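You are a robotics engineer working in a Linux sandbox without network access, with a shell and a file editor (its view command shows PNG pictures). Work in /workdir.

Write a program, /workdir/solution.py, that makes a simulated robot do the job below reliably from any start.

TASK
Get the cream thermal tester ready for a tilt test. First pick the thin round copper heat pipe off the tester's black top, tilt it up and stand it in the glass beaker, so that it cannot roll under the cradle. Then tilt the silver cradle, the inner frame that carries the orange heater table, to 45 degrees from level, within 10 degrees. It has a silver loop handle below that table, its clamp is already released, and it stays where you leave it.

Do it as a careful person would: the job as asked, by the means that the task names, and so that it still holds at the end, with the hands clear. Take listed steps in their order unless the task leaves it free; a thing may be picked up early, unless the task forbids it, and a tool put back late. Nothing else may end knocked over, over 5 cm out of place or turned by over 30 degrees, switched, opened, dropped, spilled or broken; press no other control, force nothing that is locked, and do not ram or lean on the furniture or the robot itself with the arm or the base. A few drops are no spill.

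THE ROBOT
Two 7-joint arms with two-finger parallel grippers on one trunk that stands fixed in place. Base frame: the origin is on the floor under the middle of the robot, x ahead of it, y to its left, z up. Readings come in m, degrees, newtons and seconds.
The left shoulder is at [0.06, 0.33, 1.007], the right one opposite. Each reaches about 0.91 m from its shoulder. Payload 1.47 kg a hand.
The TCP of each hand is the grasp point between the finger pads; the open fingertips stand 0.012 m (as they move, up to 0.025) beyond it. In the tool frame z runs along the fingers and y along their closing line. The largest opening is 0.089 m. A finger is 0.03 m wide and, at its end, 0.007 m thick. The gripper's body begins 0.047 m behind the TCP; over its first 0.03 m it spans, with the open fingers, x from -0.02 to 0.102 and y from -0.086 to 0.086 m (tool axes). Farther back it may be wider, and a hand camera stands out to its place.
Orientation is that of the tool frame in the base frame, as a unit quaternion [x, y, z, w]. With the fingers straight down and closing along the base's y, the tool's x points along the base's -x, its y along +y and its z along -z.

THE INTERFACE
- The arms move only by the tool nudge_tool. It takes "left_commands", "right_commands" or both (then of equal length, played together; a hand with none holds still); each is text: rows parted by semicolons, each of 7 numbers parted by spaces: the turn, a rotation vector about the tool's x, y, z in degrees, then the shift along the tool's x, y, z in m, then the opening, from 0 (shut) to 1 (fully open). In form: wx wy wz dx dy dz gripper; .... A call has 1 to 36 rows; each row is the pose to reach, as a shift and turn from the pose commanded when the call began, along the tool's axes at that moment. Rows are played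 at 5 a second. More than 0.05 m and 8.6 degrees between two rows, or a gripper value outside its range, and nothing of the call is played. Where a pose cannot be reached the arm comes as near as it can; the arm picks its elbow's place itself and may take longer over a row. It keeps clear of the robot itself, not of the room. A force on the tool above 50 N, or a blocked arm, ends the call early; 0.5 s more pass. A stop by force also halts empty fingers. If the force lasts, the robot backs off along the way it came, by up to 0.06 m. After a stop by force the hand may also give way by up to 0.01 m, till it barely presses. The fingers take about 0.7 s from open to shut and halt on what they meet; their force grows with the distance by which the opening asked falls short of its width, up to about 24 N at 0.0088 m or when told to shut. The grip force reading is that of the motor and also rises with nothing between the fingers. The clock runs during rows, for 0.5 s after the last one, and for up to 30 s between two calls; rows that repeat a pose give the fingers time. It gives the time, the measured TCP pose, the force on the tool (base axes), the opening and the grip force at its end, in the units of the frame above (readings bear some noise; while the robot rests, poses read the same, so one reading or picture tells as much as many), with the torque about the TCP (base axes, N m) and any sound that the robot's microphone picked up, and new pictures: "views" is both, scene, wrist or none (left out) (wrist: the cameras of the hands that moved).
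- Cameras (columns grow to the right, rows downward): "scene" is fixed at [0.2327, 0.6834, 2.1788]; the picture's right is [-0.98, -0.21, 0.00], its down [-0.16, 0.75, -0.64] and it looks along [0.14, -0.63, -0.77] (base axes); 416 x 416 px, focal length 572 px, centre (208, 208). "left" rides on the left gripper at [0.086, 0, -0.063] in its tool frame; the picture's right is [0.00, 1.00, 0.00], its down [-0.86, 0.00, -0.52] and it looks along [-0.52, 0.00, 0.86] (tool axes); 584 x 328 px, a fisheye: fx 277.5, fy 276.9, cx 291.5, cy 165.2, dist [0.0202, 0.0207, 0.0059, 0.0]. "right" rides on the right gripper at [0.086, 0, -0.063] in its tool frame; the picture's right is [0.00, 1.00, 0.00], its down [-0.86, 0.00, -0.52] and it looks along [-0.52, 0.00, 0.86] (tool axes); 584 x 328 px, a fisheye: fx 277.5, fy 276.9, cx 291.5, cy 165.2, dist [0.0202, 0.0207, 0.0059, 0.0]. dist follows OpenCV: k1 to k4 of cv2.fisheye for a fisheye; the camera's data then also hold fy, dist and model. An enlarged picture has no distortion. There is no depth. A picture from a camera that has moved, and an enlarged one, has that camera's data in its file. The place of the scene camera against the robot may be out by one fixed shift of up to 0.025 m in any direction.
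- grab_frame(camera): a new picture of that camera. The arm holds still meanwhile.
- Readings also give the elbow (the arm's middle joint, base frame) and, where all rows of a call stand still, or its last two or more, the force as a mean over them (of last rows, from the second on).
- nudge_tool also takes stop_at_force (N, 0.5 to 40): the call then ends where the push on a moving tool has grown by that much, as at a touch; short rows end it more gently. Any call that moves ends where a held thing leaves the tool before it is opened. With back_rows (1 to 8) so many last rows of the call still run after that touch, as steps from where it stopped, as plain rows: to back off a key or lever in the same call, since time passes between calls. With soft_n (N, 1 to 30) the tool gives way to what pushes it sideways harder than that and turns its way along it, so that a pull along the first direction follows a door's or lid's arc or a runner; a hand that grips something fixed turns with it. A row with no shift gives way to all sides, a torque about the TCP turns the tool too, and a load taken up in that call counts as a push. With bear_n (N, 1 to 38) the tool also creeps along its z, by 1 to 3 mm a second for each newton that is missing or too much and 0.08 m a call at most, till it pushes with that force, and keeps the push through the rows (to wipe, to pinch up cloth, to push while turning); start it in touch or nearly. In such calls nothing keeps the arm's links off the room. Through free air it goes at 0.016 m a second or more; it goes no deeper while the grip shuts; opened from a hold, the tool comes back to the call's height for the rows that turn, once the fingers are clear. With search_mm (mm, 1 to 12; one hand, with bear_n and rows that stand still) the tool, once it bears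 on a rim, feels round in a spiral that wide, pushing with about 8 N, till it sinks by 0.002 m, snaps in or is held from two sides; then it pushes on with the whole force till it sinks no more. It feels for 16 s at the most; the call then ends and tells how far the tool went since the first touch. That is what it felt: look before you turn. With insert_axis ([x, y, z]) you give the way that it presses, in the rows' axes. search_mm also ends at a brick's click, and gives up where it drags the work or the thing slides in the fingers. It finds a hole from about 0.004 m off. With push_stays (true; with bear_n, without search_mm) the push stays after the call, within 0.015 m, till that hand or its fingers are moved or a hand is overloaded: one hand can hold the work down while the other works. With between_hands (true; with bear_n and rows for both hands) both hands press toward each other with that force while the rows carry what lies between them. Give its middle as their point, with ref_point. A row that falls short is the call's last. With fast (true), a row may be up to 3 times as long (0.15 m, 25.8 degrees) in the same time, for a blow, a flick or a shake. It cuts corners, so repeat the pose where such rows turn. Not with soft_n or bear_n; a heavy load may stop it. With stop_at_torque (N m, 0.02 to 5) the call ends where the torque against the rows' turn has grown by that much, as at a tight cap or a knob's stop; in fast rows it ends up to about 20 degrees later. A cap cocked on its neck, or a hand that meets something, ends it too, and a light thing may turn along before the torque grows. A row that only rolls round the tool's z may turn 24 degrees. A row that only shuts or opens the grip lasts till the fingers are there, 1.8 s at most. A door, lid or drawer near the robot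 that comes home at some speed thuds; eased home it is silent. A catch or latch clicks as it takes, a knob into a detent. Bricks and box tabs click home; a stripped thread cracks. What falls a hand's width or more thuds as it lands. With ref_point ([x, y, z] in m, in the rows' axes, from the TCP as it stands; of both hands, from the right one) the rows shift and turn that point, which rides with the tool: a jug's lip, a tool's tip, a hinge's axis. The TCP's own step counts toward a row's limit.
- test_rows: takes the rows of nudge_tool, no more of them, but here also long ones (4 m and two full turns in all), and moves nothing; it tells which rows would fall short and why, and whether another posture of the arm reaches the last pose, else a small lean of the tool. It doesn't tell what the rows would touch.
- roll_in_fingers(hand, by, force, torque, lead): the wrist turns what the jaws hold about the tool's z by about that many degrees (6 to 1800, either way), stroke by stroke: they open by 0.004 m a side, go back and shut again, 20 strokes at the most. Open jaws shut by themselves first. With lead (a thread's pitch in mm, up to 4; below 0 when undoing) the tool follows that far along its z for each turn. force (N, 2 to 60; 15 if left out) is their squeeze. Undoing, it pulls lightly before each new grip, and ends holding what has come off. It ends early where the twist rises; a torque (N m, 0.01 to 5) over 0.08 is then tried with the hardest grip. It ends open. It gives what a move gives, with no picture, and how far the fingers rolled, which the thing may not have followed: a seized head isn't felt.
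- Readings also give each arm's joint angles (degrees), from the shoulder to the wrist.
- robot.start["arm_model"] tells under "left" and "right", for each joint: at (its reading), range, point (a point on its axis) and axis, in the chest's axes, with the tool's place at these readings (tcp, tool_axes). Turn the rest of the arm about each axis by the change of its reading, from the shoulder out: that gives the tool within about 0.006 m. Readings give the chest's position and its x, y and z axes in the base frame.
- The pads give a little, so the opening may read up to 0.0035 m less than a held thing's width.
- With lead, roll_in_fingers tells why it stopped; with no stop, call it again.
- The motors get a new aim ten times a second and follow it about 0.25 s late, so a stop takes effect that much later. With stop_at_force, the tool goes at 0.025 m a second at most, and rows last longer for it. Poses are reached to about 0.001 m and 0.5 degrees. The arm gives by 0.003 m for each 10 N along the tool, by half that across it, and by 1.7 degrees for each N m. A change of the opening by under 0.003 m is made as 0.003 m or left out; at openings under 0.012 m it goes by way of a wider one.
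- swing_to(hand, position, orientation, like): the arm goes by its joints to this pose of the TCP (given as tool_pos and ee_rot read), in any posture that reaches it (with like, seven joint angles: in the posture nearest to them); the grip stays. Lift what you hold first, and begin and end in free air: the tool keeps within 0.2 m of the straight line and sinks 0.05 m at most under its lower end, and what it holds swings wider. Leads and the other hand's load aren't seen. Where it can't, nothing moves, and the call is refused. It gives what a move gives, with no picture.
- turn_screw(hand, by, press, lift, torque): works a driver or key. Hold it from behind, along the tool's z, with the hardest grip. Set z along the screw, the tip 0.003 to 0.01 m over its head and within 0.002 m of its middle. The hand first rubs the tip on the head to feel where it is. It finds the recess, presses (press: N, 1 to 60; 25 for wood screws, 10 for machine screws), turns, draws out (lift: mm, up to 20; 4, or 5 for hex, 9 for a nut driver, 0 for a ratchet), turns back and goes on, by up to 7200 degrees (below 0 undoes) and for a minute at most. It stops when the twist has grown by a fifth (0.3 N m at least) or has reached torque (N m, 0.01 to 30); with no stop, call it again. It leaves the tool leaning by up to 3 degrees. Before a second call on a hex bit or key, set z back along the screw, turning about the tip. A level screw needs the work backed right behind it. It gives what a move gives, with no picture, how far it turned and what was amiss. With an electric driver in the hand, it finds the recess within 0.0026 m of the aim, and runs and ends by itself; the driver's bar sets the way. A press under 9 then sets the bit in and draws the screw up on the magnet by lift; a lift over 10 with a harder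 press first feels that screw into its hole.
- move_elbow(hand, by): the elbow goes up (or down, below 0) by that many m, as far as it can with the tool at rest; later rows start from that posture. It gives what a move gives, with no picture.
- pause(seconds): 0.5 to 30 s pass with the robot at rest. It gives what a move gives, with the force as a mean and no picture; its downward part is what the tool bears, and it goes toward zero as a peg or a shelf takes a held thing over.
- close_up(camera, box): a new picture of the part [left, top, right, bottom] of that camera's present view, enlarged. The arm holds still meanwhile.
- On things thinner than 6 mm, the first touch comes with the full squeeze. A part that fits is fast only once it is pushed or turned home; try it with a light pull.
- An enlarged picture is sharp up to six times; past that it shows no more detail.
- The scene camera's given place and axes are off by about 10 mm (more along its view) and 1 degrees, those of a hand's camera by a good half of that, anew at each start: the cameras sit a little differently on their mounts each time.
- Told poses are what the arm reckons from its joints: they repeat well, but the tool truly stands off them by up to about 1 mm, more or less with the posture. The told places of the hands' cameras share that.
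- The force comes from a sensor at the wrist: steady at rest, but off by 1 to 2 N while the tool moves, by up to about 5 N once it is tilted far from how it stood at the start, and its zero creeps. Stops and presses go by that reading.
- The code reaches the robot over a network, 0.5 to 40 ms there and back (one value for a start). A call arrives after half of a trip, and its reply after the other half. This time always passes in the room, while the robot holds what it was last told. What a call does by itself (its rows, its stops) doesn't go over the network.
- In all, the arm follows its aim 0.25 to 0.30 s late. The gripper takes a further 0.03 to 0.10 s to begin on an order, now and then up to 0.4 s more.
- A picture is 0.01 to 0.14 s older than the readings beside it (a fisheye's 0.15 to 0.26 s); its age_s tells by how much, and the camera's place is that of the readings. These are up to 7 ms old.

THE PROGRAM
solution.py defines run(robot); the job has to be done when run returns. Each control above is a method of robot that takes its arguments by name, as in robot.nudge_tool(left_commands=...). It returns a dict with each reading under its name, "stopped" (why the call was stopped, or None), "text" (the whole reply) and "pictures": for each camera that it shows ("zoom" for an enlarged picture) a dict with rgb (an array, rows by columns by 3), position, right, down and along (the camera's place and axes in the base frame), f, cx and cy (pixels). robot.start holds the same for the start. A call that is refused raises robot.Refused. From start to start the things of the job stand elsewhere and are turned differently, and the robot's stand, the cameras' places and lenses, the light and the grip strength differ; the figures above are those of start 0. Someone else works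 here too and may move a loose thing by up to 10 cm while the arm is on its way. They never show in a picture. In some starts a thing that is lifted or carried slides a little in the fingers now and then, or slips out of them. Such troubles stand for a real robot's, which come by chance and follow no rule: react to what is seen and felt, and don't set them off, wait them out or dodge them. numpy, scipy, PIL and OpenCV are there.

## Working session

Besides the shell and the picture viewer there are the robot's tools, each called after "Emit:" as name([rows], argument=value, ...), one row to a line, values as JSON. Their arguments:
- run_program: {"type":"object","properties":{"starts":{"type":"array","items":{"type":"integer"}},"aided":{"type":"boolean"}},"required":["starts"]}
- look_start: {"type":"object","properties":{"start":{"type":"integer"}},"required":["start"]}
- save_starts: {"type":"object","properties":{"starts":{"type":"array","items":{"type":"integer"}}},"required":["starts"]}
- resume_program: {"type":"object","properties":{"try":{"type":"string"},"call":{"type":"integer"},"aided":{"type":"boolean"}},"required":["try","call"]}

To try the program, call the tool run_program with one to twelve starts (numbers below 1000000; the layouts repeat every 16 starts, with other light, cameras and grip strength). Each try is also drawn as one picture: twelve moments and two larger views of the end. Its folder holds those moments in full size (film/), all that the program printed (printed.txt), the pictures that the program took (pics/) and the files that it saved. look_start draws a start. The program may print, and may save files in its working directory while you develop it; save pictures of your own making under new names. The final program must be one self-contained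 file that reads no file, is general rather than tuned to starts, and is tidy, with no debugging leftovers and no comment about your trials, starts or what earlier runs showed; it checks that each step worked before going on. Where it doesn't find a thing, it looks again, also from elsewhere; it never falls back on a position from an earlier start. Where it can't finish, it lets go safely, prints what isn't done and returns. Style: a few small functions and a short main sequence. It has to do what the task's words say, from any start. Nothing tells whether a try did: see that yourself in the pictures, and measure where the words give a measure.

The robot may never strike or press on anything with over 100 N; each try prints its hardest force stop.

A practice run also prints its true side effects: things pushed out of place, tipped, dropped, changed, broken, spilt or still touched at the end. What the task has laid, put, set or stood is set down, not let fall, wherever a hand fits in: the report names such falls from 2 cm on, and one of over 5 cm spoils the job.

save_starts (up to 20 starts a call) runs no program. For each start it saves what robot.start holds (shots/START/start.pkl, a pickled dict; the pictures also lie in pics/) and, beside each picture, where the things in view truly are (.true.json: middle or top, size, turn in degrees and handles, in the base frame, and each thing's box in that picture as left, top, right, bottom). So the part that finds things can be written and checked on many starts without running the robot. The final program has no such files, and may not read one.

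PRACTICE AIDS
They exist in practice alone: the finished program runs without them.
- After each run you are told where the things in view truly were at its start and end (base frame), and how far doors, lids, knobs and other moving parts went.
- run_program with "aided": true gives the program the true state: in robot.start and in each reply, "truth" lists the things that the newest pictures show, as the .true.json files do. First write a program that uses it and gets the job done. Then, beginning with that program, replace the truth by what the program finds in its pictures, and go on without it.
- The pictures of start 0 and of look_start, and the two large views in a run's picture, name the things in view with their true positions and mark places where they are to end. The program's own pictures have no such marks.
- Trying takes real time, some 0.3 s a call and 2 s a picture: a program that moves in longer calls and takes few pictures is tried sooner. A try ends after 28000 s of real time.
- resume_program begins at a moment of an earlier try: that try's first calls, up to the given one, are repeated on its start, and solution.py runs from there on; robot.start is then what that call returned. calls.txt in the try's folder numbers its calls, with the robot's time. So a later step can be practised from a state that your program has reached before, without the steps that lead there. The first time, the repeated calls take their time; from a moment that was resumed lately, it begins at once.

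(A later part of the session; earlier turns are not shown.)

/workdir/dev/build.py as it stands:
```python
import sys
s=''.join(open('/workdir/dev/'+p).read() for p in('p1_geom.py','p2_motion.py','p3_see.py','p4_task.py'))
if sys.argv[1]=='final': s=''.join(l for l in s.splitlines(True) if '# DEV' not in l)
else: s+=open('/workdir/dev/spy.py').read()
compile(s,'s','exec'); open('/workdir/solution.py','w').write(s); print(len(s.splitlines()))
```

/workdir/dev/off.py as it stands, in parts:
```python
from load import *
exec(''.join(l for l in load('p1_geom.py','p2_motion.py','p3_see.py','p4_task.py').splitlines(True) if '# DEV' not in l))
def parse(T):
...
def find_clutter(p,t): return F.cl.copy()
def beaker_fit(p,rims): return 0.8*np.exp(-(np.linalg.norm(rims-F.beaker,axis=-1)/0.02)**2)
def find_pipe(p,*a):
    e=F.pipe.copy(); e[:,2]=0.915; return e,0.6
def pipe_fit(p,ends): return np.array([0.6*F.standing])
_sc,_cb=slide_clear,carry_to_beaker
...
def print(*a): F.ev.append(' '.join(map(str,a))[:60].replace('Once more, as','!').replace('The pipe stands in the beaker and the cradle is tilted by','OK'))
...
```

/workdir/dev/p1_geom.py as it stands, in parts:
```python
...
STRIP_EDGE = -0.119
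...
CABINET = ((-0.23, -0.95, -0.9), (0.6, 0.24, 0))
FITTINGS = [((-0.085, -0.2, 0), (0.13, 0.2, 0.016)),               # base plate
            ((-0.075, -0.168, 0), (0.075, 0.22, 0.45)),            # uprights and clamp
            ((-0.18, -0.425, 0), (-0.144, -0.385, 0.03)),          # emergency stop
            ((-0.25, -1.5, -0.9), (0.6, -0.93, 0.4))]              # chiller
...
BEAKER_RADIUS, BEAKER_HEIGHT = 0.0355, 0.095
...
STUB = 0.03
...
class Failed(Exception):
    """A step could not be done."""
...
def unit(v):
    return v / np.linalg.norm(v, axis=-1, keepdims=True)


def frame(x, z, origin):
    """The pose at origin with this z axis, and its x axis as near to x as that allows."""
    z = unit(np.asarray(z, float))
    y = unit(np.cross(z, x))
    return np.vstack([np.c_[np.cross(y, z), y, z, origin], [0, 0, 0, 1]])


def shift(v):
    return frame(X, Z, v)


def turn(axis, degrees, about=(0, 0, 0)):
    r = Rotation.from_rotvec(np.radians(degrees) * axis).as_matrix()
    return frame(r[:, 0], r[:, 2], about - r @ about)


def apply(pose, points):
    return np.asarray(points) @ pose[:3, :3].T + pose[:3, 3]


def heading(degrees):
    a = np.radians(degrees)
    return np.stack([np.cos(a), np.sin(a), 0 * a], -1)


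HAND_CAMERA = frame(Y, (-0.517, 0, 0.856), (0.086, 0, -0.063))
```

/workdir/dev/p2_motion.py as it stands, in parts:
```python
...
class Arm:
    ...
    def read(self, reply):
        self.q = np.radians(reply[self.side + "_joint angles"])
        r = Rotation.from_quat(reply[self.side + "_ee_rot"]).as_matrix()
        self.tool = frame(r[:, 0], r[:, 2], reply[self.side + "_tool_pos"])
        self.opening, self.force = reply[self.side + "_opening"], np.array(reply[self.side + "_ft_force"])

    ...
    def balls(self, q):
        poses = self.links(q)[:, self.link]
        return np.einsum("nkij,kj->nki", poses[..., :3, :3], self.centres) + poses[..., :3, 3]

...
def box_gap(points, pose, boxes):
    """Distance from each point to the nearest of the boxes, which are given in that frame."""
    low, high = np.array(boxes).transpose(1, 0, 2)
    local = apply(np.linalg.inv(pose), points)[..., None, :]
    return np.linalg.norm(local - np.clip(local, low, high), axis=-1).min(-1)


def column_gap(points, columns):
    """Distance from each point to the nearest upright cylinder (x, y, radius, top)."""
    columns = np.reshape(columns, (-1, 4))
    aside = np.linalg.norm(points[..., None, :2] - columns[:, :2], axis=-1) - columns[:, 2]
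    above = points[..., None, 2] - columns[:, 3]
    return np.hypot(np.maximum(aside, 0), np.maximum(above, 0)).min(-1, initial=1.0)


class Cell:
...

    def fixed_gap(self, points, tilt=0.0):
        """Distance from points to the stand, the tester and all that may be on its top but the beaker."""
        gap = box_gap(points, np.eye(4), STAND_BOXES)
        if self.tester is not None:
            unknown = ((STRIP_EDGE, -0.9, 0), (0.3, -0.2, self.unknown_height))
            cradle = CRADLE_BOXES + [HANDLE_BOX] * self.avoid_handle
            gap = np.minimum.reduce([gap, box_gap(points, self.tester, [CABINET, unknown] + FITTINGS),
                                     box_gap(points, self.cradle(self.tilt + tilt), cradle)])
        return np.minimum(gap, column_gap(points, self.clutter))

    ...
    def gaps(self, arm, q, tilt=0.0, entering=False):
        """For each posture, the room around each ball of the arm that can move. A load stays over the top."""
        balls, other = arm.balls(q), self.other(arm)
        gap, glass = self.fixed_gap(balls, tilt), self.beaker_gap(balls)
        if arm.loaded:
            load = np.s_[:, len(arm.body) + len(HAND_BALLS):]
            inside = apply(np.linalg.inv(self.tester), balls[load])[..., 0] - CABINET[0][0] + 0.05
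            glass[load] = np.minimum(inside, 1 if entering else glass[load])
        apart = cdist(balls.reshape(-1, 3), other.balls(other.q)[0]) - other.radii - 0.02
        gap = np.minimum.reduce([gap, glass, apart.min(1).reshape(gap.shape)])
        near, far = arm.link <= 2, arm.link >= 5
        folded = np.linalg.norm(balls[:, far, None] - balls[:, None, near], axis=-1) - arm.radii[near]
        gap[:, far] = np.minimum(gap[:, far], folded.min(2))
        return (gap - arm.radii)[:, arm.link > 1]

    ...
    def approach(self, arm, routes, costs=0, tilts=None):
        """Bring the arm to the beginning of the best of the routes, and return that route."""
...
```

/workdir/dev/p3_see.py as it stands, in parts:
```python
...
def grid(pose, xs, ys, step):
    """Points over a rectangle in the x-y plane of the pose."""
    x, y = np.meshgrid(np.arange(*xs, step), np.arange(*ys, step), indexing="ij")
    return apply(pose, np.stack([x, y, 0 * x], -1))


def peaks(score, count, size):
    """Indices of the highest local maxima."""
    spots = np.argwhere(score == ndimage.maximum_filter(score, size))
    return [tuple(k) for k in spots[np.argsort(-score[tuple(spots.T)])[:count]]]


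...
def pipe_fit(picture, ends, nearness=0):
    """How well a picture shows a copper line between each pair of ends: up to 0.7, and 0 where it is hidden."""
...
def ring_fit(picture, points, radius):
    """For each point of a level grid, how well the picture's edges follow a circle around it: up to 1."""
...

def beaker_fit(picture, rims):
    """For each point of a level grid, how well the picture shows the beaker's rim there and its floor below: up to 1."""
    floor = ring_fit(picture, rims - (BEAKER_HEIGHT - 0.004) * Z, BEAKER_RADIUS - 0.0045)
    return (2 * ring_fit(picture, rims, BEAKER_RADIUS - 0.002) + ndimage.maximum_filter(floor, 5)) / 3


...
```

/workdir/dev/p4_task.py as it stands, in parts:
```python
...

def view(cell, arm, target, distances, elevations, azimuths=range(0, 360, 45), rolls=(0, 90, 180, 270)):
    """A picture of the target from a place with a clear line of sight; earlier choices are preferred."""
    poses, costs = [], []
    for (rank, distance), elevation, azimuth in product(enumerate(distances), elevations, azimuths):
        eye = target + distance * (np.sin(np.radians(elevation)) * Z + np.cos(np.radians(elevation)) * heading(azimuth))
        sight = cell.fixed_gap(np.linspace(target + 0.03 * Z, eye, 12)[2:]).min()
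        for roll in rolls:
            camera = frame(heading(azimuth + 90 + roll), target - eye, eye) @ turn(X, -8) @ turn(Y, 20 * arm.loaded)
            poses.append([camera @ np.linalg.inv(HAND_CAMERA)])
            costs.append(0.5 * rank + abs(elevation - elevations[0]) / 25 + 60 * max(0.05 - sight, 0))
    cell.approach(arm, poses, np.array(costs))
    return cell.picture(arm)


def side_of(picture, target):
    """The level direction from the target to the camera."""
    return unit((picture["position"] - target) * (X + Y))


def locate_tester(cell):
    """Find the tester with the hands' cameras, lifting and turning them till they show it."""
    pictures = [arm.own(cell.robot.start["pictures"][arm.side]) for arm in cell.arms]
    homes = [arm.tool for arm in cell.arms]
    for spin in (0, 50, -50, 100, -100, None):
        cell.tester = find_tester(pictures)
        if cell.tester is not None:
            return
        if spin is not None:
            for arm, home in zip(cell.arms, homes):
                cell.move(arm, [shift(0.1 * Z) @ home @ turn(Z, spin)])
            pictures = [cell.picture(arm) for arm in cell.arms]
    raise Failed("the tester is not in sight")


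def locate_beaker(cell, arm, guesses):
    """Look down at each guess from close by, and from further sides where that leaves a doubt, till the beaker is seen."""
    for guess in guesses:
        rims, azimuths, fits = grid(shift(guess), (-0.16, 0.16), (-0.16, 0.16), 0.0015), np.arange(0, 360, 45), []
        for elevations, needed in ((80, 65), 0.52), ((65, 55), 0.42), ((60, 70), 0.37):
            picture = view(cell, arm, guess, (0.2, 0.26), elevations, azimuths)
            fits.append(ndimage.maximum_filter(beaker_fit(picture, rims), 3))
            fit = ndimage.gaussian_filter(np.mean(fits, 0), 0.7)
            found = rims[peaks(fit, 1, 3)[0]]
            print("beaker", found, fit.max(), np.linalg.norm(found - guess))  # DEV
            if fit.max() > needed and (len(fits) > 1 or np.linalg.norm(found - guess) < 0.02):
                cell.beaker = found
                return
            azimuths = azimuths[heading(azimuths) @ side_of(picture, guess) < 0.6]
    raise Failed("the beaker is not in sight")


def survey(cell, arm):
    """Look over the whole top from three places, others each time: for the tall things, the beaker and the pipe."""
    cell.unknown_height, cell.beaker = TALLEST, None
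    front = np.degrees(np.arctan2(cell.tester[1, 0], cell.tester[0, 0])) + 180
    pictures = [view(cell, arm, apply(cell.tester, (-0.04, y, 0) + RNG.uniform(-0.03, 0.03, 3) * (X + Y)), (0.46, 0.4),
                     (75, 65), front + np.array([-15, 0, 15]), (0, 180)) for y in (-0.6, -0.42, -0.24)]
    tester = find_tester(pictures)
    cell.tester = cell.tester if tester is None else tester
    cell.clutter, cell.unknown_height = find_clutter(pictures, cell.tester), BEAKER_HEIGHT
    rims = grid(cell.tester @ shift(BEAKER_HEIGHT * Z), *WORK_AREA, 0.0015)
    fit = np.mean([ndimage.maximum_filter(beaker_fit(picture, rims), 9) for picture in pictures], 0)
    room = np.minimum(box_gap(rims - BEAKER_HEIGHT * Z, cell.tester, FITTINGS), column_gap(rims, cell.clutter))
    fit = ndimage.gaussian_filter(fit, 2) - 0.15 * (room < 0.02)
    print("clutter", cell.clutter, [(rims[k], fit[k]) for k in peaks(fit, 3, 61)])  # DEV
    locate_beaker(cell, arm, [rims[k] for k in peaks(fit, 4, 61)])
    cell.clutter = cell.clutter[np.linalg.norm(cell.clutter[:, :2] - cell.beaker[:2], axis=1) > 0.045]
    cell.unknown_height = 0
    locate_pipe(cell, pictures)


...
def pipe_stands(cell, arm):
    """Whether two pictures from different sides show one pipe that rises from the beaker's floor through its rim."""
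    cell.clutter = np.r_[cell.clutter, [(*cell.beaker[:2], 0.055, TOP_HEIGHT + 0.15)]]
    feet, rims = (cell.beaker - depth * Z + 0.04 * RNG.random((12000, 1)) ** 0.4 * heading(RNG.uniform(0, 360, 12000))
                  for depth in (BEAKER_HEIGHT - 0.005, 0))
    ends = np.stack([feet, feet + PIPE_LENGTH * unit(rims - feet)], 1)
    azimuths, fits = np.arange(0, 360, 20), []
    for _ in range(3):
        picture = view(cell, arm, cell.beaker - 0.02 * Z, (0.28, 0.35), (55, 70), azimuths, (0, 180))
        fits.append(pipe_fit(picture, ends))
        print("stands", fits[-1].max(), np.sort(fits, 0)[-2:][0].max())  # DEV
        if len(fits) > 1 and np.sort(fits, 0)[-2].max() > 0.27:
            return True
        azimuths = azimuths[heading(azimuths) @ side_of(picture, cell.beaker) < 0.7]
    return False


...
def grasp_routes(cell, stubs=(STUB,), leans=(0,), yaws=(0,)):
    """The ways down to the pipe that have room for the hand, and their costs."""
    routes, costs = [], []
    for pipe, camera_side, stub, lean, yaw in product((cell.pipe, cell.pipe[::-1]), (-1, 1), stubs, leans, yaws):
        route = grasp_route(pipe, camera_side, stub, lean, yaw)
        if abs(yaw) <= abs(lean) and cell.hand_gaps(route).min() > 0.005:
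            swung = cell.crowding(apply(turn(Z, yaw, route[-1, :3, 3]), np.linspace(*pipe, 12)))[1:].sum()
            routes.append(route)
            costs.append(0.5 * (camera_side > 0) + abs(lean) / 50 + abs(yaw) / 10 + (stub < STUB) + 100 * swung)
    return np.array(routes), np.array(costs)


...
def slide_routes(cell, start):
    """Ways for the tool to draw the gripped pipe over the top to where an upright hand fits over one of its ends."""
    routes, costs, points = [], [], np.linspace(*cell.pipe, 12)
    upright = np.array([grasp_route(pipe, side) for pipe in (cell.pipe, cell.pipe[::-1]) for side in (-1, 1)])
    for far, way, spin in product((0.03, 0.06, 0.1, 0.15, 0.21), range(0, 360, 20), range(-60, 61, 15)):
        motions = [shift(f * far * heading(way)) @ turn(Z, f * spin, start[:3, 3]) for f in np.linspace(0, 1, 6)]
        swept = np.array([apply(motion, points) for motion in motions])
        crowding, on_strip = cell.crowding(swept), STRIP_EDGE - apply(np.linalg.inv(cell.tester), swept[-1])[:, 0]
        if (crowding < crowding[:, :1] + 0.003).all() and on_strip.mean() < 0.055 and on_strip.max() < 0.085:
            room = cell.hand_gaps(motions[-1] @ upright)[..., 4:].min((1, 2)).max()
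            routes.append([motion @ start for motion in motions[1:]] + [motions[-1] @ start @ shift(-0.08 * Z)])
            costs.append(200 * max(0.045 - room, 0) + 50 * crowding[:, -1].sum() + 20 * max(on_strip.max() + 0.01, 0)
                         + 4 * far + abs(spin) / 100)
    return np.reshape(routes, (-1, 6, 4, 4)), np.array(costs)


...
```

```bash
cd /workdir/runs; for s in 59 53 41; do echo == $s; grep -v "^  pic\|^ \[\|^clutter\|^tilt" 018_start$s/trace.txt | grep -B7 -A3 "left the tool" | cut -c1-170; done; echo == 58; grep -v "^  pic\|^ \[\|^clutter\|^tilt" 018_start58/trace.txt | head -12 | cut -c1-170; echo; grep -v "^  pic\|^ \[\|^tilt" 018_start41/trace.txt | sed -n 16,40p | cut -c1-170
```

```text
== 59
  stop 28 slide_clear nudge_tool stopped in row 8 (right hand): the force on the tool changed by as much as was asked; the commanded 
pipe [0.4986 0.0824 0.915 ] [0.5809]
pipe [0.5013 0.0769 0.915 ] [0.7905]
pipe [0.5011 0.0744 0.915 ] [0.7825]
  stop 41 grip_pipe nudge_tool stopped in row 15 (right hand): the force on the tool changed by as much as was asked; the commanded
grip 0.0077 -0.0023000000000000798 [-0.8  0.2  3.3] -0.023719812961028052
  MOVED 44 carry_to_beaker round heat pipe [0.502, 0.076, 0.916] -> [0.5, 0.072, 0.916] 73.0 72.0 0
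  stop 44 carry_to_beaker nudge_tool stopped in row 7 (right hand): the held thing left the tool; the commanded pose is now the measured 
Once more, as the pipe left the fingers
stands -0.07555364196499188 -0.07555364196499188
stands -0.21944127418100834 -0.24615009936193624
== 53
beaker [ 0.465  -0.1085  1.006 ] 0.6001551240438108 0.002236067977499829
pipe [ 0.513  -0.3332  0.915 ] [0.5924 0.6558 0.6562]
pipe [ 0.5129 -0.3309  0.915 ] [0.6554]
pipe [ 0.5005 -0.3297  0.915 ] [0.7091]
  stop 20 grip_pipe nudge_tool stopped in row 13 (right hand): the force on the tool changed by as much as was asked; the commanded
grip 0.0074 -0.0017000000000000348 [-0.9  0.1  4.2] 0.11439627975175708
  stop 23 carry_to_beaker nudge_tool stopped in row 5 (right hand): the held thing left the tool; the commanded pose is now the measured 
Once more, as the pipe left the fingers
stands -0.21002557128667831 -0.21002557128667831
stands -0.05045575089752674 -0.2413083134839932
== 41
pipe [ 0.4795 -0.0308  0.915 ] [0.8364]
Once more, as the pipe lies elsewhere now
pipe [ 0.4797 -0.0289  0.915 ] [0.8385]
pipe [ 0.479  -0.0315  0.915 ] [0.8018]
  stop 30 grip_pipe nudge_tool stopped in row 16 (right hand): the force on the tool changed by as much as was asked; the commanded
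grip 0.0075 -0.0035000000000000586 [0.3 0.2 4.1] 0.09382819767896007
  MOVED 33 carry_to_beaker round heat pipe [0.478, -0.032, 0.916] -> [0.476, -0.041, 0.916] -110.0 -109.0 0
  stop 33 carry_to_beaker nudge_tool stopped in row 9 (right hand): the held thing left the tool; the commanded pose is now the measured 
Once more, as the pipe left the fingers
stands 0.07355308222273986 0.07355308222273986
stands 0.31189245358109474 -0.19931835091362396
== 58
beaker [ 0.5137 -0.4053  1.006 ] 0.6191638392698064 0.0014142135623729
pipe [ 0.5453 -0.0776  0.915 ] [0.7406 0.5933 0.7069]
pipe [ 0.5462 -0.0666  0.915 ] [0.6886]
  MOVED 22 grip_pipe round heat pipe [0.551, -0.067, 0.915] -> [0.486, -0.045, 0.916] 159.0 159.0 0
pipe [ 0.4835 -0.0462  0.915 ] [0.2459]
pipe [ 0.4882 -0.0408  0.915 ] [0.2551]
Once more, as the pipe is not in sight
stands -0.1662173376729091 -0.1662173376729091
stands -0.25346968198815983 -0.25346968198815983
stands -0.14471203088760376 -0.23524129204452038
beaker [ 0.5192 -0.4028  1.006 ] 0.5804656680614565 0.0020615528128089667
pipe [ 0.4854 -0.0477  0.915 ] [0.7703 0.7481 0.5782]

stands 0.07355308222273986 0.07355308222273986
stands 0.31189245358109474 -0.19931835091362396
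Once more, as the right arm finds no clear way
stands 0.3182048195352157 0.3182048195352157
stands -0.18812684901058674 -0.21402806912859282
Once more, as the right arm finds no clear way
stands -0.13175652952243885 -0.13175652952243885
stands 0.2501522349193692 -0.20201579481363297
Once more, as the right arm finds no clear way
stands 0.4435517868647973 0.4435517868647973
stands -0.2092506925885876 -0.21458883366237083
Once more, as the right arm finds no clear way
stands -0.21038399574657282 -0.21038399574657282
stands 0.26432248515387374 -0.21351828519254923
Once more, as the right arm finds no clear way
stands 0.32532003584007424 0.32532003584007424
stands -0.18747902723650137 -0.21706555814792713
Once more, as the right arm finds no clear way
stands -0.18908424396067858 -0.18908424396067858
stands 0.4786376928289731 -0.21305579723169407
Once more, as the right arm finds no clear way
stands 0.325088353206714 0.325088353206714
stands -0.17184938583523035 -0.2124440266440312
Once more, as the right arm finds no clear way
stands -0.20415843153993288 -0.20415843153993288
```

```bash
cd /workdir/dev; python3 - <<'E'
def sub(f,a,b):
    s=open(f).read(); assert s.count(a)==1,(f,a,s.count(a)); open(f,'w').write(s.replace(a,b))
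s=open('p4_task.py').read(); i=s.index('def view('); j=s.index('def locate_tester')
s=s[:i]+'''def view(cell, arm, target, distances, elevations, azimuths=range(0, 360, 30), rolls=(0, 90, 180, 270), earlier=()):
    """A picture of the target along a clear line of sight, unlike the earlier ones. First choices are preferred."""
    poses, costs = [], []
    for (rank, distance), elevation, azimuth in product(enumerate(distances), elevations, azimuths):
        outward = np.sin(np.radians(elevation)) * Z + np.cos(np.radians(elevation)) * heading(azimuth)
        eye = target + distance * outward
        sight = cell.fixed_gap(np.linspace(target + 0.03 * Z, eye, 12)[2:]).min()
        likeness = sum(max(outward @ unit(picture["position"] - target) - 0.85, 0) for picture in earlier)
        for roll in rolls:
            camera = frame(heading(azimuth + 90 + roll), -outward, eye) @ turn(X, -8) @ turn(Y, 20 * arm.loaded)
            poses.append([camera @ np.linalg.inv(HAND_CAMERA)])
            costs.append(0.5 * rank + abs(elevation - elevations[0]) / 25 + 60 * max(0.05 - sight, 0) + 25 * likeness)
    cell.approach(arm, poses, np.array(costs))
    return cell.picture(arm)


'''+s[j:]
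i=s.index('def locate_beaker'); j=s.index('def survey')
s=s[:i]+'''def locate_beaker(cell, arm, guesses):
    """Look down at each guess from close by, and from more sides while there is doubt, till the beaker is seen."""
    for guess in guesses:
        rims, pictures = grid(shift(guess), (-0.16, 0.16), (-0.16, 0.16), 0.0015), []
        for needed in (0.52, 0.42, 0.37):
            pictures.append(view(cell, arm, guess, (0.2, 0.26), (80, 60), earlier=pictures))
            fit = beaker_fit(pictures, rims, 3)
            found = rims[peaks(fit, 1, 3)[0]]
            print("beaker", found, fit.max(), np.linalg.norm(found - guess))  # DEV
            if fit.max() > needed and (len(pictures) > 1 or np.linalg.norm(found - guess) < 0.02):
                cell.beaker = found
                return
    raise Failed("the beaker is not in sight")


'''+s[j:]
open('p4_task.py','w').write(s)
sub('p4_task.py','''    fit = np.mean([ndimage.maximum_filter(beaker_fit(picture, rims), 9) for picture in pictures], 0)
    room = np.minimum(box_gap(rims - BEAKER_HEIGHT * Z, cell.tester, FITTINGS), column_gap(rims, cell.clutter))
    fit = ndimage.gaussian_filter(fit, 2) - 0.15 * (room < 0.02)
''','''    room = np.minimum(box_gap(rims - BEAKER_HEIGHT * Z, cell.tester, FITTINGS), column_gap(rims, cell.clutter))
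    fit = beaker_fit(pictures, rims, 9) - 0.15 * (room < 0.02)
''')
sub('p3_see.py','''def beaker_fit(picture, rims):
    """For each point of a level grid, how well the picture shows the beaker's rim there and its floor below: up to 1."""
    floor = ring_fit(picture, rims - (BEAKER_HEIGHT - 0.004) * Z, BEAKER_RADIUS - 0.0045)
    return (2 * ring_fit(picture, rims, BEAKER_RADIUS - 0.002) + ndimage.maximum_filter(floor, 5)) / 3
''','''def beaker_fit(pictures, rims, slack):
    """For each point of a level grid, how well the pictures show the beaker's rim and floor, give or take some cells."""
    fits = []
    for picture in pictures:
        rim = ring_fit(picture, rims, BEAKER_RADIUS - 0.002)
        floor = ring_fit(picture, rims - (BEAKER_HEIGHT - 0.004) * Z, BEAKER_RADIUS - 0.0045)
        fits.append(ndimage.maximum_filter((2 * rim + ndimage.maximum_filter(floor, 5)) / 3, slack))
    return ndimage.gaussian_filter(np.mean(fits, 0), slack / 4.5)
''')
sub('p4_task.py','''    azimuths, fits = np.arange(0, 360, 20), []
    for _ in range(3):
        picture = view(cell, arm, cell.beaker - 0.02 * Z, (0.28, 0.35), (55, 70), azimuths, (0, 180))
        fits.append(pipe_fit(picture, ends))
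''','''    pictures, fits = [], []
    for _ in range(3):
        pictures.append(view(cell, arm, cell.beaker - 0.02 * Z, (0.28, 0.35), (55, 70), rolls=(0, 180), earlier=pictures))
        fits.append(pipe_fit(pictures[-1], ends))
''')
sub('p4_task.py','''        azimuths = azimuths[heading(azimuths) @ side_of(picture, cell.beaker) < 0.7]
''','')
sub('p4_task.py','''            routes.append(route)
            costs.append(0.5 * (camera_side > 0) + abs(lean) / 50 + abs(yaw) / 10 + (stub < STUB) + 100 * swung)
''','''            routes.append(route)
            costs.append(0.5 * (camera_side > 0) + abs(lean) / 50 + abs(yaw) / 10 + (stub < STUB) + 100 * swung
                         + 15 * max(cell.on_strip(pipe[0]), 0))
''')
sub('p4_task.py','''STRIP_EDGE - apply(np.linalg.inv(cell.tester), swept[-1])[:, 0]''','cell.on_strip(swept[-1])')
sub('p2_motion.py','''    def fixed_gap(self''','''    def on_strip(self, points):
        """How far the points lie beyond the black top's front edge."""
        return STRIP_EDGE - apply(np.linalg.inv(self.tester), points)[..., 0]

    def fixed_gap(self''')
sub('p2_motion.py','''            inside = apply(np.linalg.inv(self.tester), balls[load])[..., 0] - CABINET[0][0] + 0.05
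            glass[load] = np.minimum(inside, 1 if entering else glass[load])
''','''            glass[load] = np.minimum(0.16 - self.on_strip(balls[load]), 1 if entering else glass[load])
''')
sub('off.py','def beaker_fit(p,rims):','def beaker_fit(p,rims,s):')
sub('off.py',"def pipe_fit(p,ends): return np.array([0.6*F.standing])","def pipe_fit(p,ends): return np.array([0.6*F.standing])")
E
python3 build.py dev; export OMP_NUM_THREADS=1; (timeout 560 python3 off.py 3 0 1 2 3 4 5 6 7 > o1.txt 2>&1 & timeout 560 python3 off.py 3 8 9 10 11 12 13 14 15 > o2.txt 2>&1; wait); cat o1.txt o2.txt | cut -c1-200
```

```text
921
0 [-0.07 -0.24 -0.18 -0.36] 29 carry OK 46 12
1 [-0.1  -0.38 -0.13 -0.53] 23 carry OK 46 12
2 [ 0.25 -0.23  0.1  -0.25] 34 carry OK 46 13
3 [-0.01 -0.22 -0.1  -0.36] 26 carry OK 46 13
4 [-0.19 -0.14 -0.08 -0.26] 25 carry OK 46 12
5 [-0.2  -0.53 -0.04 -0.55] 24 carry OK 46 12
6 [-0.08 -0.23  0.03 -0.35] 26 carry OK 46 12
7 [-0.2  -0.28 -0.15 -0.13] 24 carry OK 45 13
8 [-0.06 -0.34  0.1  -0.32] 27 carry OK 46 12
9 [-0.15 -0.06 -0.2  -0.22] 31 carry OK 46 11
10 [ 0.01 -0.33 -0.13 -0.27] 25 carry OK 46 14
11 [-0.14 -0.13 -0.13  0.03] 30 slide 0.06 carry OK 46 17
12 [-0.05 -0.53 -0.18 -0.61] 23 carry OK 46 12
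13 [-0.2  -0.29 -0.05 -0.35] 26 carry OK 46 12
14 [ 0.   -0.22 -0.14 -0.28] 30 carry OK 46 13
15 [-0.16 -0.13 -0.09 -0.27] 25 carry OK 46 12
```

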